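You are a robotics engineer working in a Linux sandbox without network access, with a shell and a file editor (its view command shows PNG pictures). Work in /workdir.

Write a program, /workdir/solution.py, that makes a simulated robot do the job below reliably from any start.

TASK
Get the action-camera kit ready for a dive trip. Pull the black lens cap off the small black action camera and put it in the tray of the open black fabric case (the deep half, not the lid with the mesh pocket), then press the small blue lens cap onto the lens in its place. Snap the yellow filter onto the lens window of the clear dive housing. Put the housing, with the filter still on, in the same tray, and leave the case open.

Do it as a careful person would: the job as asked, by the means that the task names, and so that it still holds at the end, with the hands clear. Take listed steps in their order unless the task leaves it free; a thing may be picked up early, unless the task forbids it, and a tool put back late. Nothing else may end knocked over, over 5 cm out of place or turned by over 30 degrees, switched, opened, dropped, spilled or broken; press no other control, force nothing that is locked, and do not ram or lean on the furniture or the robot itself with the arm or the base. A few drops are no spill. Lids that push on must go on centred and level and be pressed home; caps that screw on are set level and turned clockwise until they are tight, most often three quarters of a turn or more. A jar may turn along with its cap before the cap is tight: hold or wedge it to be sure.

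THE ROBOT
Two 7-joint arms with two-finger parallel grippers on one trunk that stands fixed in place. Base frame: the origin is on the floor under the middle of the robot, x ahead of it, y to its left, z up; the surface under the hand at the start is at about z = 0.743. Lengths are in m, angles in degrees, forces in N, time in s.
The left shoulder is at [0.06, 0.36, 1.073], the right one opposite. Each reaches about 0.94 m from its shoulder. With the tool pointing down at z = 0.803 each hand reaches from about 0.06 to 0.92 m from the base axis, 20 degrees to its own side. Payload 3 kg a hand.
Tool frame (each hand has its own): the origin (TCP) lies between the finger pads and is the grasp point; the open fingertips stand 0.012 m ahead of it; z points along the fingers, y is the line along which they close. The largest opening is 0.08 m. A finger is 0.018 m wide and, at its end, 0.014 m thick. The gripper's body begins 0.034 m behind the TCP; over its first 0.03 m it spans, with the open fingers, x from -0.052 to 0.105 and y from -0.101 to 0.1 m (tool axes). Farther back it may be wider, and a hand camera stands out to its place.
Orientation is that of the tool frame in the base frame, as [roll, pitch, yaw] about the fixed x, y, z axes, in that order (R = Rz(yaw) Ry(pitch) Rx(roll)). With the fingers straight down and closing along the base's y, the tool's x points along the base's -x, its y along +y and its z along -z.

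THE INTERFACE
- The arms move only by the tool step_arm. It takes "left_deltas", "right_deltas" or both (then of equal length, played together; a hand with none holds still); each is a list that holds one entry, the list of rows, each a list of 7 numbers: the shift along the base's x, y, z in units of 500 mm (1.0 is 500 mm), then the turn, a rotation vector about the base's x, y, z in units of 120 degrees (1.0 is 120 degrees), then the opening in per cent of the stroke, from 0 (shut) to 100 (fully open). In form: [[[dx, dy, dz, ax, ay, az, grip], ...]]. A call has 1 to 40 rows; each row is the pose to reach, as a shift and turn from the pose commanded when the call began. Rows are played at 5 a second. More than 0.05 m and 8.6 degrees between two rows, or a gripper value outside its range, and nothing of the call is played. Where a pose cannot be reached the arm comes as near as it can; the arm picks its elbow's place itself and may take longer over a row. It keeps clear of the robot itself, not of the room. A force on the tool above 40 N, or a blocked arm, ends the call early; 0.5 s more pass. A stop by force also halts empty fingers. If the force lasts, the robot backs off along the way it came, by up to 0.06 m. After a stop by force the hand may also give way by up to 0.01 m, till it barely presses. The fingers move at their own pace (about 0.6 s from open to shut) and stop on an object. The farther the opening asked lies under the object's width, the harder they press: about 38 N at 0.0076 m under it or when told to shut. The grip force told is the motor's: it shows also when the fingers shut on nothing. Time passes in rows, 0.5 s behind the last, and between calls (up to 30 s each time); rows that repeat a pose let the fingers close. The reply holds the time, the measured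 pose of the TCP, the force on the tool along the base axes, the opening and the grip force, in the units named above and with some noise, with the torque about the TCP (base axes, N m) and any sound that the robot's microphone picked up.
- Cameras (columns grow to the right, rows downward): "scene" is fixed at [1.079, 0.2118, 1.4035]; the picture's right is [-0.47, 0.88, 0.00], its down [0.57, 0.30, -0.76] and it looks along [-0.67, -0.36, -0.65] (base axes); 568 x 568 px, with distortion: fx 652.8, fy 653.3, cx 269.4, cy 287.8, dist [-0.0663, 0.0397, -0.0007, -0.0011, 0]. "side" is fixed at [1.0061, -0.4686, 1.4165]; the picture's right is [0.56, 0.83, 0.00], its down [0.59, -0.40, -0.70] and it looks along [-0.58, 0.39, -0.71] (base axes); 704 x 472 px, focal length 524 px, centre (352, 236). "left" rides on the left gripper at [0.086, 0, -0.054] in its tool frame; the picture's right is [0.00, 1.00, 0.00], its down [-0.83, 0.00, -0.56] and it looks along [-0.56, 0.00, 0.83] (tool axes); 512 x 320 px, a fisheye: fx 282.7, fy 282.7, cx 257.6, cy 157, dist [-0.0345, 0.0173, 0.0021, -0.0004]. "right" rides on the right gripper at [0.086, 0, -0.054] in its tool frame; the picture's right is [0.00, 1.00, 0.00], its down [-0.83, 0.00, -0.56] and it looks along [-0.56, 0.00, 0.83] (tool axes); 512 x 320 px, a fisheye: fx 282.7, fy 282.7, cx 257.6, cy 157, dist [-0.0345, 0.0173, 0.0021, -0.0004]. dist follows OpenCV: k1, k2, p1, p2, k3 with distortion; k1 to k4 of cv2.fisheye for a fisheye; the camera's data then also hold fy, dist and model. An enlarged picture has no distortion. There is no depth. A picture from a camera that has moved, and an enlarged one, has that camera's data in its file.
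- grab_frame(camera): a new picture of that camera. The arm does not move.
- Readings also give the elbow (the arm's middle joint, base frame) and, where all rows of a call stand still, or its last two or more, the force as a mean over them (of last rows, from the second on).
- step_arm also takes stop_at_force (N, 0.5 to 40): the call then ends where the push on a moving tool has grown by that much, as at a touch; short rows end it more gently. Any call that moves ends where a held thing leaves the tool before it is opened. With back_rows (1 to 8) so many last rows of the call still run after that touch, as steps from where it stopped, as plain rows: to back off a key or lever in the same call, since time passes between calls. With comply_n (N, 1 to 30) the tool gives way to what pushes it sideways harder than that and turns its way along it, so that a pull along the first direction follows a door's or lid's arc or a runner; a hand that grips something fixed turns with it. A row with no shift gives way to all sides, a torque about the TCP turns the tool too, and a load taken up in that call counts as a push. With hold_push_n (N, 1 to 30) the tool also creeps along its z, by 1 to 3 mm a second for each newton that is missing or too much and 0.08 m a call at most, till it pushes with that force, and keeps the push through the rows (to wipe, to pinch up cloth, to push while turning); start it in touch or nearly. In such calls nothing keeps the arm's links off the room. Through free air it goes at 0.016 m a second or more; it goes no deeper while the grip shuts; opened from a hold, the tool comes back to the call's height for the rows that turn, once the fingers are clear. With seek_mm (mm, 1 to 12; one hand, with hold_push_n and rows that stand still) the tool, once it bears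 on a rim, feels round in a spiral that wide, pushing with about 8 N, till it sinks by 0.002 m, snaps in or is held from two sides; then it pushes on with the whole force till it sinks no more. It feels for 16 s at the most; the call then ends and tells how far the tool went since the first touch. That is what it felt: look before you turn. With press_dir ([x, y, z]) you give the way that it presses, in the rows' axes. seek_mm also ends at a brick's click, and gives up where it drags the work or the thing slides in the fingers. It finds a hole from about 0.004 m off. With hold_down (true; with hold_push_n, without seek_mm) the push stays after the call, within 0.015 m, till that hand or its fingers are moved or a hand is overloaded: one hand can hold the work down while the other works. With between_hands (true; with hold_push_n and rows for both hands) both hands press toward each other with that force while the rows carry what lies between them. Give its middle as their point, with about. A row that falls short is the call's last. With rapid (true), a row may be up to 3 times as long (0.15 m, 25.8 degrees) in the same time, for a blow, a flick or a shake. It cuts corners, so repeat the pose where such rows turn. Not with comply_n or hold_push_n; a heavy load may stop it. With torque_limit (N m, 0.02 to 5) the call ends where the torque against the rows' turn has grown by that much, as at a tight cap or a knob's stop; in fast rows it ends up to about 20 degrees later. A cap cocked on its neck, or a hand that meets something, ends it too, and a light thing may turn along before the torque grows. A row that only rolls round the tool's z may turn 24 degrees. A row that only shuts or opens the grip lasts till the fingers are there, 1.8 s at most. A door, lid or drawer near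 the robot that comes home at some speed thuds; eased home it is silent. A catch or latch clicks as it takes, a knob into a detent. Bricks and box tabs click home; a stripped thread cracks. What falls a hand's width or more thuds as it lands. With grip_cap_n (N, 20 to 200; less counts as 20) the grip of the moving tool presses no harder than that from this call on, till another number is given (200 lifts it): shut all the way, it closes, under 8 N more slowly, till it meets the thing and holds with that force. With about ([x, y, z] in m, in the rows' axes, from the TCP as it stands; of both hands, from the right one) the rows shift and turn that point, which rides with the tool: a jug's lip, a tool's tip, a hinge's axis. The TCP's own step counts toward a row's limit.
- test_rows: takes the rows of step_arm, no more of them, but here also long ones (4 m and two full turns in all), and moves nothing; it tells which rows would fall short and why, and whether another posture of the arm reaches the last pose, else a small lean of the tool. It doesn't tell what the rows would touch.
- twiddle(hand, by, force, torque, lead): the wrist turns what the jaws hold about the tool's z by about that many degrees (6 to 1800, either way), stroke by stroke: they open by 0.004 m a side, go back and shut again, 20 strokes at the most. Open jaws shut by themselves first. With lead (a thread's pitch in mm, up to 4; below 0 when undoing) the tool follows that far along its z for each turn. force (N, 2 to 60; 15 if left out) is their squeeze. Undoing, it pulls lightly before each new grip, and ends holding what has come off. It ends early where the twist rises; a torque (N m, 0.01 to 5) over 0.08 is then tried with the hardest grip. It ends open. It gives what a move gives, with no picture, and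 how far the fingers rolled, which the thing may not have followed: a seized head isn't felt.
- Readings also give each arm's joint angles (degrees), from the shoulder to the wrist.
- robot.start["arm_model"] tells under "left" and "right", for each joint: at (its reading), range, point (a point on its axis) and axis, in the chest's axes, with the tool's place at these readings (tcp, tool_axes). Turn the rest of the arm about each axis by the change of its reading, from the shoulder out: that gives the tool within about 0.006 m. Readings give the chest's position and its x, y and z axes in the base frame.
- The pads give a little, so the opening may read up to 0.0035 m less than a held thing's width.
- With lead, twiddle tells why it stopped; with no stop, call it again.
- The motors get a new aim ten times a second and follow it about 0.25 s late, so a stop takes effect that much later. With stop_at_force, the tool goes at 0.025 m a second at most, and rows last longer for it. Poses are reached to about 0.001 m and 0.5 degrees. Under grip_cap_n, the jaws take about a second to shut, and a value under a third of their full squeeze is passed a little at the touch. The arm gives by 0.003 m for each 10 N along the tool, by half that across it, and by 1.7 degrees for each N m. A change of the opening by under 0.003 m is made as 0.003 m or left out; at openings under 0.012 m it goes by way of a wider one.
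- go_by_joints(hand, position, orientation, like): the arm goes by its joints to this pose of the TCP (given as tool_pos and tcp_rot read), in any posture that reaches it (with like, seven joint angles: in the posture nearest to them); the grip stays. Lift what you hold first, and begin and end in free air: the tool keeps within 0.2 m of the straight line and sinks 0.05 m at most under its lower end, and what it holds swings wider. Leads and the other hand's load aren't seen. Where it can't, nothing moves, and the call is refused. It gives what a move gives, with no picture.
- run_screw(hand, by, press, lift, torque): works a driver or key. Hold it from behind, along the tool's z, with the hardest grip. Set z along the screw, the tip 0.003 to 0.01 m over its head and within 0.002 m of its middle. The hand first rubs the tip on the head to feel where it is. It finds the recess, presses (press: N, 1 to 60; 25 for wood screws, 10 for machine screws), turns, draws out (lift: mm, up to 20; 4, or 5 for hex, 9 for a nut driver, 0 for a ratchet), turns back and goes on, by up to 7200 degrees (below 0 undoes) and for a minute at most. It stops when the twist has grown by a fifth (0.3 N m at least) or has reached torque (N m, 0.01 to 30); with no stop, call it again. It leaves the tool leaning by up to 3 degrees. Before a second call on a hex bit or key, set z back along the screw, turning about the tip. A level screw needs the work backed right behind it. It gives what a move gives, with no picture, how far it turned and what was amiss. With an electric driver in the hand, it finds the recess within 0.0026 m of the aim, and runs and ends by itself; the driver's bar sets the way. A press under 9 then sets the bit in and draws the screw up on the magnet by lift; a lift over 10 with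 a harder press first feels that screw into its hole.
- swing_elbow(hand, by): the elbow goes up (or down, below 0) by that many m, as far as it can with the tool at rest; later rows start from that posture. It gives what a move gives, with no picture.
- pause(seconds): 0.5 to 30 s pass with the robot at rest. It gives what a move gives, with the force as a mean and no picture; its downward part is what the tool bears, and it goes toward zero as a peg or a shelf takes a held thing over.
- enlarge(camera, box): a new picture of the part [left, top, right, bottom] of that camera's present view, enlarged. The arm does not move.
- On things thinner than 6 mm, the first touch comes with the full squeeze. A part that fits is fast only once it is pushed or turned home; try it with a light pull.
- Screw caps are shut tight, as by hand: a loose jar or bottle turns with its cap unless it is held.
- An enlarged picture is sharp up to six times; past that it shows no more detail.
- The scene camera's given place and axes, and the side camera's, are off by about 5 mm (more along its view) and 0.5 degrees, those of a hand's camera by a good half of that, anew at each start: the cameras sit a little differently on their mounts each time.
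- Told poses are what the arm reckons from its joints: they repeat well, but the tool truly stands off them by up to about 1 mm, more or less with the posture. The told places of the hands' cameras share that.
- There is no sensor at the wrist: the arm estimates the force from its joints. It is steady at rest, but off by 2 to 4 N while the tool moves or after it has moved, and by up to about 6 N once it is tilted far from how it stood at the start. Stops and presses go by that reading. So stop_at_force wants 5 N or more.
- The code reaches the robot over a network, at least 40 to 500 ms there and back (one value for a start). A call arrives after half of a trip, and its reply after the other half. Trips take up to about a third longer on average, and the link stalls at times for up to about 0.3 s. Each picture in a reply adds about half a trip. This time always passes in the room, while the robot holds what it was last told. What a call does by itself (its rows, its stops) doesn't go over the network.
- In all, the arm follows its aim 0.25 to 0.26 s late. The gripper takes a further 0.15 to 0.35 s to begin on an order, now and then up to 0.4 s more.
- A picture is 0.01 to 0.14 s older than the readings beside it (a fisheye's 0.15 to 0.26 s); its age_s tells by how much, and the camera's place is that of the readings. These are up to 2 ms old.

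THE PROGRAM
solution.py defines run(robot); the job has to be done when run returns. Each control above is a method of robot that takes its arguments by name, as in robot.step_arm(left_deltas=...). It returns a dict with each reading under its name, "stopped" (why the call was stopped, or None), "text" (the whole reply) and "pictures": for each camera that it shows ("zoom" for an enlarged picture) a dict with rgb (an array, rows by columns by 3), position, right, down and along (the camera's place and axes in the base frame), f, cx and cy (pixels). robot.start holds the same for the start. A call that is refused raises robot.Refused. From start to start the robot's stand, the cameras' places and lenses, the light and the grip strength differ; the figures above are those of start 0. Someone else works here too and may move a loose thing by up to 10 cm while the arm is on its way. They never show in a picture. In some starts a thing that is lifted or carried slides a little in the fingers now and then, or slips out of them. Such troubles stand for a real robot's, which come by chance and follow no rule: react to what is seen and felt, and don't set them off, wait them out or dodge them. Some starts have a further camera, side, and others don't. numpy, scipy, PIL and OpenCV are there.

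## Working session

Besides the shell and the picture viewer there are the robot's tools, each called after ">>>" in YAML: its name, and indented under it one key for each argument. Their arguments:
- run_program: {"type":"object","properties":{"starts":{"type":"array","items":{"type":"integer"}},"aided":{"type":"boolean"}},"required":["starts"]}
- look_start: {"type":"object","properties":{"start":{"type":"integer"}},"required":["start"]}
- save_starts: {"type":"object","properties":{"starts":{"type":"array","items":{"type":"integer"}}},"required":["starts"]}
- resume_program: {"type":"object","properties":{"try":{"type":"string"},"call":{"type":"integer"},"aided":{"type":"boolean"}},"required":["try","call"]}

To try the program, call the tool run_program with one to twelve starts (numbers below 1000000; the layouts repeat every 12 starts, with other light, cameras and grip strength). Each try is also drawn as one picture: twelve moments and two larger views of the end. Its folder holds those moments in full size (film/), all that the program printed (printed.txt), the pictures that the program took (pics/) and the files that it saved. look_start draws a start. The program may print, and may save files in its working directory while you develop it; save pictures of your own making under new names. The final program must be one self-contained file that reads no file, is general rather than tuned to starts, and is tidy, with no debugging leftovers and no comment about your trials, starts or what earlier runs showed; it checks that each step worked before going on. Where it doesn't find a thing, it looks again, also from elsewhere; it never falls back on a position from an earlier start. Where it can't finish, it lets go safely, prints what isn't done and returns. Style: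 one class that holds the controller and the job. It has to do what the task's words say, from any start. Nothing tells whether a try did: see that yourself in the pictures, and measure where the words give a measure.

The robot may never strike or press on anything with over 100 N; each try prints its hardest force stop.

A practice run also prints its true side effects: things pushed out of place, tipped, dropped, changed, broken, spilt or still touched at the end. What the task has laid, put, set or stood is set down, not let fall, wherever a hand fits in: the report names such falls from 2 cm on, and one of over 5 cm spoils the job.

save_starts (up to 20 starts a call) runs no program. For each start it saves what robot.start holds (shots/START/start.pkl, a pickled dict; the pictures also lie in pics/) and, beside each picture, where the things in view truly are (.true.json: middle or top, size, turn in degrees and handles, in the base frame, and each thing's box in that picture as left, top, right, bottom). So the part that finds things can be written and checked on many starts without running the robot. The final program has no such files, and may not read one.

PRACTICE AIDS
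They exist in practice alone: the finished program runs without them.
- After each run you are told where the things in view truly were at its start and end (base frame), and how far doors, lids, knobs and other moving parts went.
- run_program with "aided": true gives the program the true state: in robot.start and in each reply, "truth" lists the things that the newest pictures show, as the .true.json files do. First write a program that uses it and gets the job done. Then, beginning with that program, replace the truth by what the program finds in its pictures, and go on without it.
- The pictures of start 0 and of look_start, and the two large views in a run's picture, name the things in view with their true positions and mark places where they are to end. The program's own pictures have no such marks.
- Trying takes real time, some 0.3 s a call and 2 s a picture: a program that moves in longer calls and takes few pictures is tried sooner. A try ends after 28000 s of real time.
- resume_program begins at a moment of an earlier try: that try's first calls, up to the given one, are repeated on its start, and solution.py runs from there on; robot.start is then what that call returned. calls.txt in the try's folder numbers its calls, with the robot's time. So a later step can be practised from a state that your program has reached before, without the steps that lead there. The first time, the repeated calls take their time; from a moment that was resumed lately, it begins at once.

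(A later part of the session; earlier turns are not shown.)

```bash
cd /workdir && sed -n 1,520p solution.py
```

```text
"""Get an action-camera kit ready for a dive.

The black cap is pulled off the camera and laid in the case's tray, the blue cap is
pressed onto the lens, the filter is snapped onto the housing, and the housing is set
in the tray.

Things are found by fitting models of their edges to enlarged pictures from the hands'
cameras. Each step is repeated till a new look shows that its work is done.

Lengths are in mm, angles in degrees and forces in N; poses are 4 x 4 matrices.
"""

from contextlib import suppress
from itertools import product
from types import SimpleNamespace

import cv2
import numpy as np
from scipy.ndimage import gaussian_filter1d
from scipy.spatial.transform import Rotation

MM = 1e-3


# ---------------------------------------------------------------- poses

def turn(axis, degrees):
    """The 4 x 4 pose of a turn about one axis."""
    pose = np.eye(4)
    pose[:3, :3] = Rotation.from_euler(axis, degrees, degrees=True).as_matrix()
    return pose


def shift(x=0.0, y=0.0, z=0.0):
    """The 4 x 4 pose of a shift."""
    pose = np.eye(4)
    pose[:3, 3] = x, y, z
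    return pose


def twist(values):
    """The pose of a shift (mm) and a rotation vector (degrees)."""
    pose = shift(*values[:3])
    pose[:3, :3] = Rotation.from_rotvec(values[3:], degrees=True).as_matrix()
    return pose


def untwist(pose):
    """A pose's shift (mm) and rotation vector (degrees)."""
    return np.r_[pose[:3, 3], Rotation.from_matrix(pose[:3, :3]).as_rotvec(degrees=True)]


def step_to(start, goal):
    """The shift (mm) and the turn (degrees), both along the frame's axes, that lead from one pose to another."""
    return np.r_[(goal - start)[:3, 3], untwist(goal @ inverse(start))[3:]]


def stepped(start, step):
    """The pose to which such a step leads."""
    pose = twist(step) @ start
    pose[:3, 3] = start[:3, 3] + step[:3]
    return pose


def inverse(pose):
    return np.linalg.inv(pose)


def apply(pose, points):
    return np.asarray(points, float) @ pose[:3, :3].T + pose[:3, 3]


def heading(pose):
    """The direction in which a pose's y axis lies, less 90 degrees."""
    return float(np.degrees(np.arctan2(-pose[0, 1], pose[1, 1])))


def lean(pose):
    """The angle between a pose's z axis and that of its frame."""
    return float(np.degrees(np.arccos(np.clip(pose[2, 2], -1, 1))))


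def wrap(angle, period=360.0):
    return (angle + period / 2) % period - period / 2


def gap(a, b):
    """The level distance between two poses."""
    return float(np.linalg.norm(a[:2, 3] - b[:2, 3]))


# ---------------------------------------------------------------- shapes

def outline(half, radius, count):
    """Points and outward normals round a rounded rectangle."""
    a, b = half[0] - radius, half[1] - radius
    arc = radius * np.pi / 2
    s = (np.arange(count // 4) + 0.5) / (count // 4) * (a + b + arc)
    angle = np.clip((s - b) / radius, 0, np.pi / 2)
    normals = np.c_[np.cos(angle), np.sin(angle), 0 * s]
    points = np.c_[a - np.maximum(s - b - arc, 0), np.minimum(s, b), 0 * s] + radius * normals
    mirrors = [(1, 1, 1), (-1, 1, 1), (-1, -1, 1), (1, -1, 1)]
    return np.vstack([points * m for m in mirrors]), np.vstack([normals * m for m in mirrors])


def contour(kind, centre, half, radius, count, profile=((0, 0),), hole=False, under=False, width=0.8, face=0):
    """A rounded rectangle as it shows in a picture.

    kind tells how its inside compares with its outside ('bright', 'dark', 'blue' or
    'any'), or that it is a bright 'line' of that width. profile lists the (outward,
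    upward) corners of its wall, of which a view sees the outermost, or in a hole the
    innermost. A contour that lies under the model's cover may be hidden by it, and one
    whose face is 1 or -1 shows only from above or from below.
    """
    points, normals = outline(half, radius, count)
    return SimpleNamespace(kind=kind, points=points + centre, normals=normals,
                           tangents=np.cross([0, 0, 1], normals), profile=np.array(profile, float),
                           hole=hole, under=under, width=width, face=face)


def block(centre, half, radius, low, high):
    """The corners of an upright block with rounded sides."""
    points = outline(half, radius, 32)[0] + [*centre, 0]
    return np.vstack([points + [0, 0, low], points + [0, 0, high]])


def rounded(low, high, radius):
    """The profile of a wall whose upper edge is rounded."""
    angles = np.radians(np.arange(0, 91, 15))
    return [(0, low)] + [(radius * (np.cos(a) - 1), high + radius * (np.sin(a) - 1)) for a in angles]


# ---------------------------------------------------------------- pictures

def camera_pose(picture):
    """The told pose of a picture's camera, with z along its view."""
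    pose = shift(*np.asarray(picture['position']) / MM)
    pose[:3, :3] = Rotation.from_matrix(np.c_[picture['right'], picture['down'], picture['along']]).as_matrix()
    return pose


def make_view(picture, pose):
    """An enlarged picture, ready for measuring, taken from that camera pose."""
    rgb = picture['rgb'].astype(np.float32)
    grey = rgb.mean(axis=2)
    cast = np.median(rgb[::4, ::4].reshape(-1, 3), axis=0) + 4
    balanced = rgb * np.clip(cast.mean() / cast, 0.75, 1.33)
    grain = np.median(np.abs(grey - cv2.GaussianBlur(grey, (0, 0), 1.5))) * 1.5
    return SimpleNamespace(pose=pose, f=picture['f'], centre=np.array([picture['cx'], picture['cy']]),
                           rgb=cv2.blur(balanced, (3, 3)), grey=grey, blue=balanced[..., 2] - balanced[..., 0],
                           grain=max(float(grain), 0.4), clear=np.ones(grey.shape, np.uint8))


def project(view, points):
    local = apply(inverse(view.pose), points)
    return view.centre + view.f * local[..., :2] / np.maximum(local[..., 2:], 1.0)


def sample(image, pixels):
    """An image's values at those pixels, zero outside it."""
    pixels = np.asarray(pixels, np.float32)
    grid = pixels.reshape(len(pixels), -1, 2)
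    return cv2.remap(image, grid, None, cv2.INTER_LINEAR).reshape(pixels.shape[:-1] + image.shape[2:])


def blot(mask, view, points, margin=2):
    """Clear the mask where a convex body with these corners shows."""
    hull = cv2.convexHull(np.clip(project(view, points), -5000, 5000).round().astype(np.int32))
    cv2.fillConvexPoly(mask, hull, 0)
    cv2.polylines(mask, [hull], True, 0, 2 * margin + 1)


def silhouette(part, eye):
    """The points of a contour that form its edge as seen from eye."""
    sight = eye - part.points
    slope = (sight * part.normals).sum(axis=1) / sight[:, 2]
    reach = part.profile[:, 0] - slope[:, None] * part.profile[:, 1]
    out, up = part.profile[np.argmax(-reach if part.hole else reach, axis=1)].T
    return part.points + out[:, None] * part.normals + up[:, None] * [0, 0, 1]


def find_edges(view, part, pose, reach, clear):
    """Look across a contour, up to reach mm to each side, for its edge in the picture.

    Gives the model's points in view, the pixels found, their normals in the picture,
    which of them count as found, and the pixels in a mm.
    """
    points = silhouette(part, apply(inverse(pose), view.pose[:3, 3]))
    pixels = project(view, apply(pose, points))
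    keep = sample(clear, pixels) > 0
    if not keep.any():
        return None
    points, pixels = points[keep], pixels[keep]
    along = project(view, apply(pose, points + 0.1 * part.tangents[keep])) - pixels
    along /= np.linalg.norm(along, axis=1, keepdims=True) + 1e-12
    across = along[:, ::-1] * [1, -1]
    outward = project(view, apply(pose, points + 0.1 * part.normals[keep])) - pixels
    across *= np.sign((across * outward).sum(axis=1))[:, None]
    scale = view.f / max(apply(inverse(view.pose) @ pose, points)[:, 2].mean(), 20.0)

    limit = max(reach * scale, 2.0)
    offsets = np.arange(-np.ceil(limit) - 10, np.ceil(limit) + 10.1, 0.5)
    grid = (pixels[:, None, None] + offsets[None, :, None, None] * across[:, None, None]
            + np.arange(-2, 3)[None, None, :, None] * along[:, None, None])
    grid = np.clip(grid, 0, np.array(view.grey.shape[::-1]) - 1)
    grey = sample(view.grey, grid).mean(axis=2)
    floor = 0.02 * gaussian_filter1d(grey, 12, axis=1) + 0.5 * view.grain
    if part.kind == 'line':
        sigma = max(part.width * scale, 2.0)
        response = (gaussian_filter1d(grey, sigma * 0.7, axis=1) - gaussian_filter1d(grey, sigma * 1.4, axis=1))
    elif part.kind == 'blue':
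        response = -gaussian_filter1d(sample(view.blue, grid).mean(axis=2), 3, order=1, axis=1) * 2
    else:
        response = gaussian_filter1d(grey, 2, order=1, axis=1) * 2
        response = {'dark': response, 'bright': -response, 'any': np.abs(response)}[part.kind]
    strength = (response / floor)[:, 1:-1]
    peaks = (response[:, 1:-1] >= response[:, :-2]) & (response[:, 1:-1] > response[:, 2:])
    peaks &= (strength > 1) & (np.abs(offsets[1:-1]) <= limit)
    merit = peaks * np.sqrt(np.abs(strength)) * np.exp(-(offsets[1:-1] / limit) ** 2)
    best, rows = merit.argmax(axis=1) + 1, np.arange(len(points))
    before, top, after = (response[rows, best + k] for k in (-1, 0, 1))
    offset = offsets[best] + np.clip(0.25 * (before - after) / (before - 2 * top + after - 1e-6), -0.5, 0.5)
    return SimpleNamespace(view=view, points=points, pixels=pixels + offset[:, None] * across,
                           across=across, found=merit.max(axis=1) > 0, scale=scale)


def all_edges(model, views, pose, reach):
    """The edges that the views show near each of a model's contours."""
    edges = []
    for view in views:
        beneath, height = view.clear, apply(inverse(pose), view.pose[:3, 3])[2]
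        if model.cover is not None:
            beneath = view.clear.copy()
            blot(beneath, view, apply(pose, model.cover))
        edges += [find_edges(view, part, pose, reach, beneath if part.under else view.clear)
                  for part in model.parts if part.face * height >= 0]
    return [e for e in edges if e is not None]


def misses(edges, pose):
    """How far (mm) the edges found lie from those of the model at that pose."""
    return np.concatenate([((e.pixels - project(e.view, apply(pose, e.points))) * e.across).sum(axis=1) / e.scale
                           for e in edges])


def agreement(model, views, pose, within=0.35):
    """The share of the model's edges in view that the pictures show at that pose."""
    edges = all_edges(model, views, pose, 1.5 * within)
    total = sum(len(part.points) for part in model.parts)
    if not edges:
        return 0.0
    found = np.concatenate([e.found for e in edges])
    allowed = np.concatenate([np.full(len(e.found), max(within, 0.9 / e.scale)) for e in edges])
    return float((found & (np.abs(misses(edges, pose)) < allowed)).sum() / max(len(found), 0.3 * total))


def fit(model, views, guess, spread, rounds=(4, 3, 2, 1.2, 0.7, 0.5)):
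    """The pose near guess at which the model's edges meet those in the views.

    spread tells how far each of the six coordinates (mm, degrees) may be off, and rounds
    how far (mm) the edges are looked for in each round.
    """
    values = np.zeros(6)
    for reach in rounds:
        edges = all_edges(model, views, guess @ twist(values), reach)
        if not edges:
            break
        found = np.concatenate([e.found for e in edges])
        miss = misses(edges, guess @ twist(values))
        slopes = np.stack([(miss - misses(edges, guess @ twist(values + 0.01 * step))) / 0.01
                           for step in np.eye(6)], axis=1)
        prior = np.diag((reach / np.asarray(spread, float)) ** 2)
        change = np.zeros(6)
        for width in (1.0, 0.5, 0.3, 0.2, 0.2):
            weights = found / (1 + ((miss - slopes @ change) / (width * reach)) ** 2)
            change = np.linalg.solve(slopes.T @ (weights[:, None] * slopes) + prior,
                                     slopes.T @ (weights * miss) - prior @ values)
        values = values + change
    return guess @ twist(values)


def support(model, views, pose):
    """The agreement of the worst of the views with a pose, when each may be off by a little."""
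    alone = [fit(model, [view], pose, (2, 2, 1, 1, 1, 1), (1.5, 1, 0.7, 0.5)) for view in views]
    return min(agreement(model, [view], own) - 0.1 * max(gap(own, pose) - 0.9, 0) ** 2
               for view, own in zip(views, alone))


def sight_lines(view, pixels):
    return np.c_[(np.asarray(pixels) - view.centre) / view.f, np.ones(len(pixels))] @ view.pose[:3, :3].T


def on_level(view, pixels, height):
    """Where the rays through those pixels meet a level plane."""
    rays = sight_lines(view, pixels)
    return view.pose[:3, 3] + rays * (view.pose[2, 3] - height) / np.maximum(-rays[:, 2:], 0.3)


def edge_map(view, height):
    """The directions of a view's edges on a level plane, a mm to the cell, and the map's corner."""
    rows, columns = view.grey.shape
    ends = on_level(view, [(0, 0), (columns, 0), (0, rows), (columns, rows)], height)[:, :2]
    low, high = ends.min(axis=0).round(), ends.max(axis=0).round()
    x, y = np.mgrid[low[0]:high[0], low[1]:high[1]]
    pixels = project(view, np.dstack([x, y, np.full(x.shape, height)]))
    grey = cv2.GaussianBlur(sample(cv2.blur(view.grey, (3, 3)), pixels), (0, 0), 0.6)
    clear = cv2.erode(sample(view.clear, pixels), np.ones((7, 7), np.uint8))
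    dx, dy = np.gradient(grey)
    weight = clear / (dx ** 2 + dy ** 2 + (0.03 * grey + 0.4 * view.grain) ** 2)
    directions = np.dstack([dx ** 2 - dy ** 2, 2 * dx * dy]) * weight[..., None]
    return cv2.GaussianBlur(directions, (0, 0), 0.8), low


def candidates(model, view, surface, count=5):
    """Rough poses, with their scores, at which the model may lie on a level surface."""
    height = surface + model.rest[2, 3] + model.level
    directions, corner = edge_map(view, height)
    sight = on_level(view, [np.array(view.grey.shape[::-1]) / 2], height)[0] - view.pose[:3, 3]
    points = np.vstack([part.points + [0, 0, part.profile[:, 1].mean() - model.level] for part in model.parts])
    normals = np.vstack([part.normals for part in model.parts])
    near = np.abs(points[:, 2]) < 10
    size = int(np.linalg.norm(points, axis=1).max()) + 12
    directions = cv2.copyMakeBorder(directions, size, size, size, size, cv2.BORDER_CONSTANT)
    found = []
    for yaw in np.arange(0, model.period, 240 / size):
        spin = turn('z', yaw)
        turned, (nx, ny, _) = apply(spin, points[near]), apply(spin, normals[near]).T
        cells = (turned[:, :2] - turned[:, 2:] * sight[:2] / sight[2]).round().astype(int) + size
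        template = np.zeros((2 * size + 1, 2 * size + 1, 2), np.float32)
        np.add.at(template, tuple(cells.clip(0, 2 * size).T), np.c_[nx ** 2 - ny ** 2, 2 * nx * ny] / len(nx))
        scores = cv2.matchTemplate(directions, template, cv2.TM_CCORR)
        for _ in range(3):
            _, score, _, cell = cv2.minMaxLoc(scores)
            cv2.circle(scores, cell, 8, -1, -1)
            found.append((score, shift(*(corner + cell[::-1]), surface) @ spin @ model.rest))
    best = []
    for score, pose in sorted(found, key=lambda item: -item[0]):
        fresh = all(gap(pose, other) > 8 or abs(wrap(heading(pose) - heading(other), model.period)) > 25
                    for _, other in best)
        if score > 0.3 and len(best) < count and fresh and model.tone(view, pose):
            best.append((score, pose))
    return best


def patch(view, pose, centre, half):
    """The colours on a grid over a level patch of a thing, not a number where it is out of view."""
    x, y = np.meshgrid(np.linspace(-1, 1, 13) * half[0], np.linspace(-1, 1, 13) * half[1])
    pixels = project(view, apply(pose, np.dstack([x, y, 0 * x]) + centre))
    return np.where(sample(view.clear, pixels)[..., None] > 0, sample(view.rgb, pixels) + 4, np.nan)


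def colour(view, pose, centre, half):
    """The median colour of such a patch, as far as it is in view."""
    colours = patch(view, pose, centre, half)
    seen = colours[np.isfinite(colours[..., 0])]
    return np.median(seen, axis=0) if len(seen) > 16 else np.full(3, np.nan)


def detect(model, views, surface, slack):
    """The pose at which one of the views shows the thing best, within slack mm of a level surface."""
    rough = [(score, pose, view) for view in views for score, pose in candidates(model, view, surface)]
    best, best_merit = None, 0.0
    for score, guess, view in sorted(rough, key=lambda item: -item[0])[:6]:
        sight = guess[:3, 3] - view.pose[:3, 3]
        for rise in np.linspace(-slack, slack, 2 * round(slack / 7) + 3)[1:-1]:
            pose = fit(model, [view], shift(*sight * rise / sight[2]) @ guess, (5, 5, 3, 0.5, 0.5, 5))
            share = agreement(model, [view], pose)
            if (share > model.sure and share + score > best_merit and abs(pose[2, 3] - guess[2, 3]) < slack
                    and model.tone(view, pose)):
                best, best_merit = pose, share + score
    return best


def blob_poses(model, view, table):
    """Rough poses, at any slant and either way up, that would explain the blobs of a thing's colour in a view."""
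    mask = (model.hue(view.rgb + 4) * view.clear).astype(np.uint8)
    blobs = sorted(cv2.findContours(mask, cv2.RETR_LIST, cv2.CHAIN_APPROX_SIMPLE)[0], key=cv2.contourArea)[-6:]
    area = np.ptp(model.parts[0].points[:, :2], axis=0).prod()
    slants = [np.eye(4)] + [turn('z', way) @ turn('x', tilt) for tilt in (22, 45, 68) for way in range(0, 360, 45)]
    for blob, slant in product(blobs, slants):
        rays = sight_lines(view, blob[:, 0]) @ slant[:3, :3]
        if len(rays) < 8 or rays[:, 2].max() > -0.35:
            continue
        centre, sides, angle = cv2.minAreaRect(np.float32(rays[:, :2] / -rays[:, 2:]))
        middle = view.pose[:3, 3] + slant[:3, :3] @ [*centre, -1] * np.sqrt(area / (np.prod(sides) + 1e-9))
        if -15 < middle[2] - table < 75:
            for spin, flip in product((0, 90), (0, 180)):
                yield shift(*middle) @ slant @ turn('z', angle + spin) @ turn('x', flip) @ shift(z=-model.level)


def best_pose(model, views, guesses, enough):
    """The pose, fitted freely from one of the guesses, that all the views show best, if well enough."""
    slant = 20 if model.hue else 1
    poses = [fit(model, views, guess, (5, 5, 8, slant, slant, 10), (5, 4, 3, 2, 1.5, 1)) for guess in guesses]
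    poses = sorted(poses, key=lambda pose: -agreement(model, views, pose, 0.8))
    best, best_merit = None, 0.0
    for pose in [pose for pose in poses if lean(pose) < 90][:5] + [pose for pose in poses if lean(pose) > 90][:5]:
        share = support(model, views, pose)
        merit = share + 0.08 * sum(part.face * pose[2, 2] >= 0 for part in model.parts)
        if share > enough and merit > best_merit and any(model.tone(view, pose) for view in views):
            best, best_merit = pose, merit
    return best


# ---------------------------------------------------------------- the hand

HANDS = ('left', 'right')
SIDE = {'left': 1, 'right': -1}
OTHER = {'left': 'right', 'right': 'left'}
SHOULDER = {hand: np.array([60, 360 * SIDE[hand], 1073]) for hand in HANDS}
DOWN = turn('y', 180)
CAMERA_MOUNT = shift(85.5, 0, -55) @ turn('y', -34.27) @ turn('z', 90)
TIP = 12.0
ROW_UNITS = np.array([500, 500, 500, 120, 120, 120])
PARK_JOINTS = [-16, 0, 0, 133, 0, 47, -16]


def finger_edges(opening):
    """The creases of the two fingers that face the hand's camera, as a model in the tool frame."""
    nodes = np.array([(8.71, 14.25, 9.55), (8.76, 9.41, 9.62), (8.91, 9.35, -5.90), (8.76, 14.34, -5.81),
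                      (8.89, 15.56, -5.94), (9.15, 7.98, -6.07), (-9.47, 7.96, -6.13),
                      (10.40, 25.15, -22.62), (10.29, 25.22, -31.89)]) + [0, opening / 2, 0]
    parts = []
    for side in (-1, 1):
        points, tangents = [], []
        for ends in ((0, 1), (1, 2), (3, 0), (5, 6), (7, 4), (8, 7)):
            first, last = nodes[list(ends)] * [1, side, 1]
            length = np.linalg.norm(last - first)
            steps = np.arange(0.8, length - 0.7, 0.5)[:, None]
            points.append(first + steps * (last - first) / length)
            tangents.append(np.ones_like(steps) * (last - first) / length)
        points, tangents = np.vstack(points), np.vstack(tangents)
        normals = side * np.cross(points - CAMERA_MOUNT[:3, 3], tangents) / 100
        parts.append(SimpleNamespace(kind='bright', points=points, normals=normals, tangents=tangents,
                                     profile=np.zeros((1, 2)), hole=False, under=False, face=0))
    return SimpleNamespace(parts=parts, cover=None)


def finger_bodies(opening):
    """The corners of the convex pieces of the two fingers, in the tool frame."""
    sections = [(11, 9, 0, 14.3), (-6, 9.5, 0, 15.5), (-6, 9.5, 7, 15.5), (-23, 11, 10, 25.2), (-40, 11, 10, 25.2)]
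    return [np.array([(sign * x, side * (opening / 2 + y), z) for z, x, *faces in piece
                      for y in faces for sign in (-1, 1)])
            for side in (-1, 1) for piece in (sections[:2], sections[2:])]


def hand_points(opening):
    """Points on the fingers and on the fronts of the gripper's body and camera, in the tool frame."""
    fingers = [(x, side * (opening / 2 + y), z) for side in (-1, 1) for x in (-9, 0, 9)
               for y, z in ((0, TIP), (7, TIP), (14.3, TIP), (16, -6), (21, -14), (25.2, -23))]
    body = [(x, y, z) for x, z in ((-30, -50), (-20, -34), (20, -34), (30, -50)) for y in range(-100, 101, 20)]
    camera = [(x, y, z) for x, z in ((72, -48), (88, -42), (104, -42)) for y in (-20, 0, 20)]
    return np.array(fingers + body + camera, float)


def overreach(hand, tool):
    """By how many mm a tool pose takes the wrist beyond its comfortable distance from the shoulder."""
    x, y, z = apply(inverse(tool), SHOULDER[hand])
    return float(np.hypot(np.hypot(x, y) - 88, z + 207) - 708)


def into_reach(hand, tool, margin=0.0):
    """A tool pose, drawn level toward the shoulder till it is in reach by that many mm."""
    inward = (SHOULDER[hand] - tool[:3, 3]) * [1, 1, 0]
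    while overreach(hand, tool) > -margin:
        tool = shift(*inward / 200) @ tool
    return tool


def reaches(hand, tool):
    """Tell whether an arm can take up a tool pose with ease."""
    return overreach(hand, tool) < 0 and -170 < SIDE[hand] * heading(tool) < 70 and lean(tool) > 130


def nearer_hand(point):
    return 'left' if point[1] > 0 else 'right'


def pinch(spin, tilt, height):
    """A tool pose in a thing's frame, with the lowest edge of the fingertips at that height."""
    edge = np.clip(tilt, -9, 9)
    return shift(z=height) @ turn('z', spin) @ shift(x=-edge * 4 / 9) @ turn('y', -tilt) @ DOWN @ shift(-edge, 0, -TIP)


# ---------------------------------------------------------------- the things

def model(parts, box=None, solids=None, rest=np.eye(4), level=0.0, period=360, cover=None, sure=0.5,
          tone=lambda view, pose: True, hue=None):
    """What is known of a thing's shape.

    box holds two corners of the room that it takes up and solids the boxes that it fills,
    rest is its pose on a level surface, level the height of its main contours, period the
    turn after which it looks the same, sure the share of its edges that must be seen, tone
    a test of its look at a pose and hue a test of a colour that only it has.
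    """
    radius = max(np.linalg.norm(part.points[:, :2], axis=1).max() for part in parts)
    return SimpleNamespace(parts=parts, box=np.array(box, float), solids=np.array(solids or [box], float), rest=rest,
                           level=level, period=period, cover=cover, sure=sure, tone=tone, hue=hue, radius=radius)


def blue_hue(rgb):
    return rgb[..., 2] > 1.4 * rgb[..., 0] + 8


def yellow_hue(rgb):
    return (rgb[..., :2].min(axis=-1) > 1.15 * rgb[..., 2] + 10) & (rgb[..., 1] > 0.7 * rgb[..., 0])


def is_blue(view, pose):
    return blue_hue(colour(view, pose, (0, 0, 7), (10, 10)))


def is_black(view, pose):
    """Tell whether a cap's top is black and plain, unlike the bare lens, which has its shape."""
    rgb, grey = colour(view, pose, (0, 0, 7), (9, 9)), patch(view, pose, (0, 0, 7), (9, 9)).mean(axis=2)
    roughness = np.percentile(np.abs(np.r_[np.diff(grey, 2), np.diff(grey.T, 2)]), 95)
    return (rgb.max() < 1.3 * rgb.min() + 6 and rgb.mean() < 1.5 * np.median(view.grey) + 15
            and roughness < 0.15 * rgb.mean() + 6 * view.grain)
```

```bash
cd /workdir && sed -n 520,940p solution.py
```

```text
def is_yellow(view, pose):
    return yellow_hue(colour(view, pose, (0, 0, 9), (12, 16)))


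def is_beside_lid(view, pose):
    """Tell whether the lid's pocket, with its light contents, lies on the tray's x side."""
    pocket, floor, beyond = (colour(view, pose, centre, half).mean() for centre, half in
                             (((105, 0, -5), (20, 40)), ((0, -45, 0), (35, 15)), ((-105, 0, -5), (20, 40))))
    return pocket > np.nanmax([2 * floor, 2 * np.median(view.grey), beyond])


def blue_cap(half=(16.23, 17.68)):
    """The blue cap, which is soft and may be squeezed to other half widths."""
    return model([contour('blue', (0, 0, 0), half, 8.0, 100, rounded(0, 6.94, 1.83)),
                  contour('dark', (0, 0, 0), np.subtract(half, 2.1), 5.9, 120, face=-1)],
                 box=CAP_BOX, level=4, period=180, sure=0.7, tone=is_blue, hue=blue_hue)


CAP_BOX = [(-16.3, -17.7, 0), (16.3, 17.7, 7)]
LENS = (-6.4, 15.25)
ON_LENS = shift(*LENS)
THINGS = {
    'filter': model([contour('bright', (0, 0, 0), (18.63, 22.91), 5.0, 120, [(0, 8.5), (1.5, 10)], hole=True, face=1),
                     contour('bright', (0, 0, 0), (18.6, 22.9), 5.9, 120, [(0, 0), (0, 6.8)], hole=True, face=-1)],
                    box=[(-24.3, -28.9, 0), (24.3, 28.9, 10)], level=9, period=180, sure=0.7,
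                    tone=is_yellow, hue=yellow_hue),
    'housing': model([contour('dark', (0, 0, 0), (18.0, 23.0), 6.7, 100, [(0, -2.5), (0, -0.5), (-0.4, 0)]),
                      contour('any', (0, 0, 0), (13.9, 19.05), 3.3, 80, [(0, -3), (0, 0)], hole=True),
                      contour('line', (-9, 14, -8), (27.3, 37.3), 9.8, 140, under=True),
                      contour('line', (-9, 14.2, -33.9), (26.8, 37.0), 8.9, 60, under=True)],
                     box=[(-63, -28, -39), (26, 58, 0)],
                     solids=[[(-18, -23, -39), (18, 23, 0)], [(-38, -26, -39), (26, 58, -7)],
                             [(-63, -17, -39), (-38, 46, -8)]],
                     rest=shift(z=39), level=-6, cover=block((0, 0), (18, 23), 6.7, -3, 0)),
    'camera': model([contour('line', (0, 0, -1.5), (21.84, 31.78), 6.9, 120, under=True, width=1.4),
                     contour('dark', (-9.5, -17.63, 0), (7.77, 11.83), 0.6, 64, under=True),
                     contour('line', (11.08, -21.1, 0.76), (2.13, 2.13), 2.13, 20, under=True, width=0.6)],
                    box=[(-24, -36, -27), (60, 34, 6)],
                    solids=[[(-22, -1, -27), (9, 32, 5)], [(-24, -36, -27), (40, 34, 0)],
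                            [(40, -22, -27), (60, 22, 6)]],
                    rest=shift(z=27) @ turn('y', -4.2),
                    cover=block(LENS, (15.8, 17.3), 7.5, 0, 6.6)),
    'case': model([contour('dark', (0, 0, 0), (52.2, 72.2), 17.5, 200),
                   contour('line', (0, 0, 0), (58.8, 78.8), 24, 100, width=1.5)],
                  box=[(-62, -81, -36), (186, 81, 1)],
                  solids=[[(-62, -81, -36), (-52, 81, 1)], [(52, -81, -36), (186, 81, 1)],
                          [(-62, -81, -36), (62, -72, 1)], [(-62, 72, -36), (62, 81, 1)]],
                  rest=shift(z=36.5), sure=0.4, tone=is_beside_lid),
    'blue cap': blue_cap(),
    'black cap': model([contour('any', (0, 0, 0), (16.05, 17.6), 7.8, 100, rounded(0.3, 6.95, 1.3)),
                        contour('any', (0, 0, 0), (14.0, 15.55), 5.8, 120, face=-1)],
                       box=CAP_BOX, level=4, period=180, sure=0.6, tone=is_black),
}
PARTS = ('black cap', 'blue cap', 'filter')

# Where a part sits on its base, the corner of the seat that it is hooked over, that corner's height,
# and the height over the seat under which the part is home.
FITS = {'blue cap': SimpleNamespace(base='camera', seat=ON_LENS, corner=np.array([-11.7, 13.2, 0]), rim=4.9, home=1.6),
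        'filter': SimpleNamespace(base='housing', seat=shift(z=-6.4), corner=np.array([16, -21, 0]), rim=5.9, home=1.1)}

# Tool poses in the camera's frame: one that pinches the black cap, one with a fingertip beside the lens.
PULL = ON_LENS @ shift(y=2) @ pinch(-90, 18, 0)
HOLD = ON_LENS @ shift(-2, -31) @ turn('z', 90) @ turn('y', -38) @ DOWN @ shift(-7, 47, -11)

# Places in the case's frame, whose origin is in the middle of the tray's rim.
TRAY_FLOOR = shift(z=-31.5)
TRAY = np.array([(-58, -78, -42), (58, 78, 16)])
CAP_IN_TRAY = TRAY_FLOOR @ shift(-31, -28)
HOUSING_IN_TRAY = TRAY_FLOOR @ shift(21, 11.5) @ THINGS['housing'].rest

SURVEY_SPOTS = [(580, 260), (580, 90), (740, 60), (740, -140), (580, -70), (580, -230)]
SEARCH_SPOTS = list(product((500, 640, 780), (-375, -225, -75, 75, 225, 375)))
IN_SEAT = np.array([1.4, 1.4, 3.0, 3, 3, 4])
CARRY_HEIGHT = 46.0
FREE_HEIGHT = 100.0
ATTEMPTS = 8


def corners(box):
    return np.array(list(product(*box.T)))


def room(points, pose, boxes):
    """The least distance of some points from boxes at that pose, below zero inside one."""
    local = apply(inverse(pose), points)
    return min(float(np.maximum(low - local, local - high).max(axis=1).min()) for low, high in boxes)


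def hold(name, hand, grasp, origin=None, goal=None):
    """How a hand holds a part.

    grasp is the tool's pose on the part and pose the part's in the tool, origin and goal
    tell from where and to where it is carried, and hang how far its load hangs under it.
    """
    return SimpleNamespace(name=name, hand=hand, grasp=grasp, pose=inverse(grasp), origin=origin, goal=goal,
                           width=float(2 * THINGS[name].box[1] @ np.abs(grasp[:3, 1])), hang=0.0)


def squeeze(held):
    """The opening that holds a part: the filter is hard, the caps are soft."""
    return 0 if held.name == 'filter' else held.width - 5.5


def flip(name):
    """The turn that leaves a cap or the filter in its place, but upside down."""
    return shift(z=THINGS[name].box[1, 2]) @ turn('y', 180)


def upright(name, pose):
    """That turn if a part lies upside down at this pose, else no turn."""
    return flip(name) if lean(pose) > 90 else np.eye(4)


def hull(name):
    """The corners of a cap or of the filter."""
    *half, height = THINGS[name].box[1]
    return block((0, 0), half, 8, 0, height)


def refine(name, views, rough, table):
    """A thing's pose, near a rough one, that all the views bear out, or None.

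    A coloured thing shows so sharply that the views themselves are brought into line on it.
    """
    thing = THINGS[name]
    pose = fit(thing, views, rough, (3, 3, 3, 1, 1, 3), (3, 2.5, 2, 2))
    if name in PARTS:
        sight = rough[:3, 3] - views[0].pose[:3, 3]
        guesses = [guess @ way for guess in (pose, rough, shift(*sight * 7 / sight[2]) @ rough)
                   for way in (np.eye(4), flip(name))]
        best = best_pose(thing, views, guesses, thing.sure + 0.15)
        if best is None and thing.hue:
            best = best_pose(thing, views, [*guesses, *blob_poses(thing, views[-1], table)], thing.sure)
        pose = pose if best is None else best
    if support(thing, views, pose) < thing.sure:
        return None
    if thing.hue:
        alone = [fit(thing, [view], pose, (3, 3, 5, 8, 8, 3), (2.5, 1.5, 1, 0.7, 0.5)) for view in views]
        pose = pose @ twist(np.mean([untwist(inverse(pose) @ own) for own in alone], axis=0))
        for view, own in zip(views, alone):
            view.pose = shift(*(pose - own)[:3, 3]) @ view.pose
    return pose


class DiveKit:
    """The controller of the two arms, and the job."""

    def __init__(self, robot):
        self.robot = robot
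        self.readings = robot.start
        self.heard = ''
        self.opening = {hand: self.width(hand) for hand in HANDS}
        self.told_mount = {hand: inverse(self.tool(hand)) @ camera_pose(robot.start['pictures'][hand])
                           for hand in HANDS}
        self.mount = dict(self.told_mount)
        self.table = 743.0
        self.at = {}
        self.held = None
        self.snapped = set()
        self.camera_shift = np.zeros(3)
        self.swings = [0, 100, -50]

    # ------------------------------------------------------------ moving

    def tool(self, hand):
        pose = shift(*np.asarray(self.readings[f'{hand}_tool_pos']) / MM)
        pose[:3, :3] = Rotation.from_euler('xyz', self.readings[f'{hand}_tcp_rot'], degrees=True).as_matrix()
        return pose

    def width(self, hand):
        return self.readings[f'{hand}_grip_width'] / MM

    def force(self, hand):
        return np.asarray(self.readings[f'{hand}_force'], float)

    def listen(self, reply):
        """Note the sounds that a reply tells of."""
        self.heard += ' '.join(line for line in reply['text'].splitlines() if 'heard' in line)
        return reply

    def feels(self, hand):
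        """Tell whether a hand's fingers press on anything, giving a soft thing time to spring back against them."""
        for _ in range(2):
            if self.readings[f'{hand}_finger_force'] < 0.7:
                self.readings = self.listen(self.robot.pause(seconds=0.5))
        return self.readings[f'{hand}_finger_force'] >= 0.7

    def read(self, reply):
        """Take the readings after a move and check that what was held still is; give why the move was stopped."""
        self.readings, held = self.listen(reply), self.held
        if held and (self.width(held.hand) < held.width - 20 or not self.feels(held.hand)):
            self.at[held.name], self.held = self.carried(), None
            self.at[held.name][2, 3] = self.table + held.hang
            raise RuntimeError(f'the {held.name} slipped out of the fingers')
        return reply['stopped'] or ''

    def play(self, hand, steps, **options):
        """Play shifts and turns (mm, degrees) from the present aim; tell whether the hand was stopped.

        The arm also halts when a soft thing stirs in the fingers. The rest of the way is then played anew.
        """
        grip = float(np.clip(self.opening[hand] / 0.8, 0, 100))
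        path = [stepped(self.tool(hand), step) for step in steps]
        for _ in range(ATTEMPTS):
            rows = [(step / ROW_UNITS).tolist() + [grip] for step in steps]
            stopped = self.read(self.robot.step_arm(**{f'{hand}_deltas': [rows]}, **options))
            if 'left the tool' not in stopped:
                break
            steps = [step_to(self.tool(hand), pose) for pose in path]
            steps = steps[int(np.argmin(np.linalg.norm(np.multiply(steps, [1, 1, 1, 6, 6, 6]), axis=1))):]
        return bool(stopped)

    def jaws(self, hand, opening):
        self.opening[hand] = opening
        self.play(hand, np.zeros((3, 6)))

    def nudge(self, hand, offset, pace=10.0, **options):
        """Shift a hand by so many mm, at pace mm a row; tell whether it was stopped."""
        count = int(np.clip(np.ceil(np.linalg.norm(offset) / pace), 1, 38))
        shares = np.minimum(np.arange(1, count + 3) / count, 1)
        return self.play(hand, shares[:, None] * np.r_[offset, 0, 0, 0], **options)

    def follow(self, hand, path, **options):
        """Move a hand through some poses, a row to each; tell whether it was stopped."""
        return self.play(hand, [step_to(self.tool(hand), pose) for pose in path + path[-1:]], **options)

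    def glide(self, hand, goal, pace=None, **options):
        """Move a hand straight to a pose, its heading never passing 180 degrees; tell whether it was stopped."""
        start = self.tool(hand)
        offset, spin = (goal - start)[:3, 3], heading(goal) - heading(start)
        rest = untwist(inverse(turn('z', spin) @ start) @ goal) * [0, 0, 0, 1, 1, 1]
        pace = pace or (25 if self.held else 45)
        rows = max(np.linalg.norm(offset) / pace, (abs(spin) + np.linalg.norm(rest)) / 7.5)
        path = []
        for share in np.linspace(0, 1, int(rows) + 2)[1:40]:
            path.append(turn('z', share * spin) @ start @ twist(share * rest))
            path[-1][:3, 3] = start[:3, 3] + share * offset
        return self.follow(hand, path, **options)

    def move(self, hand, goal, pace=None):
        """Move a hand through free air to a pose."""
        for _ in range(5):
            if np.abs(untwist(inverse(goal) @ self.tool(hand))).max() < 2.5:
                return
            if self.glide(hand, goal, pace):
                raise RuntimeError(f'the {hand} hand was stopped on its way')
        raise RuntimeError(f'the {hand} hand does not get to where it is needed')

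    def settle(self, hand, goal):
        """Move a hand gently to a pose, and correct it till it is there to half a mm or as near as it gets."""
        idle = self.force(hand)
        stopped = self.glide(hand, goal, 5, stop_at_force=10)
        for attempt in range(8):
            if stopped or np.linalg.norm(self.force(hand) - idle) > 10:
                raise RuntimeError(f"something is in the {hand} hand's way")
            offset, turned = np.split(step_to(self.tool(hand), goal), 2)
            turned *= np.abs(turned) > 0.45
            if np.linalg.norm(offset * [1, 1, 0.5]) < 0.5 + attempt / 20 and not turned.any():
                return
            stopped = self.play(hand, [np.clip(np.r_[0.8 * offset, turned], -3, 3)] * 2)
        if np.linalg.norm((goal - self.tool(hand))[:3, 3]) > 2:
            raise RuntimeError(f'the {hand} hand does not get to where it is needed')

    def travel(self, hand, goal):
        """Go to a pose by a way that keeps the fingers and what they hold above the things."""
        start, held, floor = self.tool(hand), self.held, self.table + FREE_HEIGHT
        if held and held.hand == hand:
            points = np.vstack([apply(held.pose, hull(held.name)), hand_points(held.width)])
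            floor = self.table + CARRY_HEIGHT + held.hang - min((points @ pose[2, :3]).min() for pose in (start, goal))
        if gap(start, goal) > 5 or abs(heading(start) - heading(goal)) > 5:
            for pose in (start, goal):
                self.move(hand, shift(z=max(floor - pose[2, 3], 0)) @ pose)
        self.move(hand, goal)

    def splay(self, hand):
        """How far the upper arm is twisted from the posture with the elbow on top."""
        return abs(self.readings[f'{hand}_joint angles'][2])

    def park(self, hand):
        """Take a hand out of the way, and straighten its arm there if it can be done."""
        self.travel(hand, shift(540, 500 * SIDE[hand], self.table + 230) @ DOWN)
        if self.splay(hand) > 25:
            with suppress(self.robot.Refused):
                self.read(self.robot.go_by_joints(hand=hand, position=self.readings[f'{hand}_tool_pos'],
                                                  orientation=self.readings[f'{hand}_tcp_rot'], like=PARK_JOINTS))

    def make_way(self, hand):
        """Park the other hand, and this one too if its arm needs straightening."""
        self.park(OTHER[hand])
        if self.splay(hand) > 70:
            self.park(hand)

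    # ------------------------------------------------------------ seeing

    def enlarge(self, hand, box):
        return self.listen(self.robot.enlarge(camera=hand, box=[int(edge) for edge in box]))['pictures']['zoom']

    def calibrate(self, hand):
        """Find how a hand's camera sits on its mount from the look of the fingers, shut and open."""
        self.jaws(hand, 0)
        pictures = [self.enlarge(hand, (166, 200, 346, 320))]
        self.jaws(hand, 80)
        pictures += [self.enlarge(hand, (45, 205, 165, 320)), self.enlarge(hand, (347, 205, 467, 320))]
        told = self.told_mount[hand]
        views = [make_view(picture, told) for picture in pictures]
        fingers = model(finger_edges(79.9).parts + finger_edges(-2.06).parts)
        tries = [fit(fingers, views, shift(*told[:3, :3] @ offset), (9, 9, 9, 0.01, 0.01, 0.01), (6, 4, 3, 2, 1))
                 for offset in np.vstack([np.zeros(3), np.diag([4, 4, 9]), -np.diag([4, 4, 9])])]
        pose = max(tries, key=lambda pose: agreement(fingers, views, pose))
        pose = fit(fingers, views, pose, (3, 3, 3, 1, 1, 1), (1, 0.5, 0.3, 0.3))
        if agreement(fingers, views, pose) < 0.6:
            return False
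        self.mount[hand] = inverse(pose) @ told
        return True

    def photograph(self, hand, point, radius):
        """A view from a hand's camera of what lies within radius mm of a point, less the fingers."""
        lens = self.robot.start['pictures'][hand]
        size = np.array(lens['rgb'].shape[1::-1])
        ray = apply(inverse(self.tool(hand) @ self.mount[hand]), point)
        aside = np.hypot(*ray[:2]) + 1e-9
        half = np.clip(lens['f'] * np.arctan(radius / np.linalg.norm(ray)), 45, size.min() / 2)
        middle = np.array([lens['cx'], lens['cy']]) + lens['f'] * np.arctan2(aside, ray[2]) * ray[:2] / aside
        middle = np.clip(middle, half, size - half)
        picture = self.enlarge(hand, np.r_[middle - half, middle + half])
        tool = camera_pose(picture) @ inverse(self.told_mount[hand])
        view = make_view(picture, tool @ self.mount[hand])
        view.tool = tool
        for side, pose in ((hand, tool), (OTHER[hand], self.tool(OTHER[hand]))):
            for piece in finger_bodies(self.width(side)):
                blot(view.clear, view, apply(pose, piece))
        return view

    def look(self, hand, point, radius, distance, swing=0.0):
        """Photograph a point from about that distance, the camera swung round it toward the hand's own side."""
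        distance = max(distance, (self.table + FREE_HEIGHT + 55 - point[2]) / 0.87)
        stand_off = shift(85 - 0.5 * distance, 0, 0.87 * distance - 55)
        goal = shift(*point) @ turn('z', -swing * SIDE[hand]) @ stand_off @ DOWN
        self.make_way(hand)
        self.travel(hand, into_reach(hand, goal))
        return self.photograph(hand, point, radius)

    def overview(self, spot, swing=0.0):
        """A wide view of the table round a spot."""
        return self.look(nearer_hand(spot), (*spot, self.table), 150, 310, swing)

    def survey(self):
        """Calibrate the hands' cameras, look over the table and note where everything is."""
        for hand in HANDS:
            for x, y in ((560, 300), (620, 220), (520, 380)):
                self.travel(hand, shift(x, y * SIDE[hand], self.table + 200) @ DOWN)
                if self.calibrate(hand):
                    break
        views = [self.overview(spot) for spot in SURVEY_SPOTS]
        heights = []
        for name in ('filter', 'housing', 'camera', 'case', 'blue cap'):
            pose = detect(THINGS[name], views, self.table, 9 if heights else 28)
            if pose is not None:
                self.at[name] = pose
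                heights.append(pose[2, 3] - THINGS[name].rest[2, 3])
                self.table = float(np.median(heights))
        return bool(heights)

    def spot(self, name, view, surface):
        """A thing's rough pose in a view: on a surface at that height, or else wherever it may have fallen."""
        thing = THINGS[name]
        pose = detect(thing, [view], surface, 9)
        if pose is None and thing.hue:
            return best_pose(thing, [view], blob_poses(thing, view, self.table), thing.sure)
        if pose is None and name == 'black cap':
            return detect(thing, [view], self.table + 30, 12)
        return pose

    def measure(self, name, guess, swing):
        """Measure a thing's pose near a guess from two sides; give the two views, or None if they don't show it."""
        thing, hand = THINGS[name], nearer_hand(guess[:, 3])
        wide = self.look(hand, guess[:3, 3], thing.radius + 32, 140 + thing.radius, swing + 40)
        rough = self.spot(name, wide, guess[2, 3] - thing.rest[2, 3])
        if rough is None:
            return None
        views = [wide, self.look(hand, rough[:3, 3], max(thing.radius + 8, 45), 110 + thing.radius, swing)]
        pose = refine(name, views, rough, self.table)
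        if pose is None:
            return None
        self.at[name] = pose
        return views

    def sightings(self, name):
        """Rough poses of a thing: where it was last known, then whatever a search of the table turns up."""
        last = np.mean(SURVEY_SPOTS, axis=0)
        if name in self.at:
            last = self.at[name][:2, 3]
            yield self.at[name]
        spots = sorted([last, *SEARCH_SPOTS], key=lambda spot: np.linalg.norm(spot - last))
        for spot, swing in product(spots, (0, 70)):
            pose = self.spot(name, self.overview(spot, swing), self.table)
            if pose is not None and min(overreach(hand, shift(*pose[:3, 3]) @ DOWN) for hand in HANDS) < 50:
                yield pose

    def is_hidden(self, name, pose, swing):
        """Tell whether other things would hide some of a thing at that pose from a camera that is swung so far."""
        toward = apply(turn('z', -(swing + 20) * SIDE[nearer_hand(pose[:, 3])]), (-0.5, 0, 0.87))
        points = np.vstack([apply(pose, corners(THINGS[name].box)) + way * toward for way in range(10, 50, 4)])
        return any(room(points, place, THINGS[other].solids) < 0 for other, place in self.at.items() if other != name)

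    def locate(self, name):
        """Find a thing and measure its pose; give the two views that show it."""
        for guess in self.sightings(name):
            for swing in sorted(self.swings, key=lambda swing: self.is_hidden(name, guess, swing)):
                views = self.measure(name, guess, swing)
                if views:
                    return views
        raise LookupError(f'the {name} is not to be seen')

    def confirm(self, name, view):
        """Correct a thing's pose from a view in which it may be half hidden; tell whether it is still there."""
        thing = THINGS[name]
        poses = [fit(thing, [view], self.at[name] @ shift(x, y), (3, 3, 0.7, 0.2, 0.2, 3))
                 for x, y in ((0, 0), (4, 4), (-4, 4), (-4, -4), (4, -4))]
        shares = [agreement(thing, [view], pose) - 0.02 * gap(pose, self.at[name]) for pose in poses]
```

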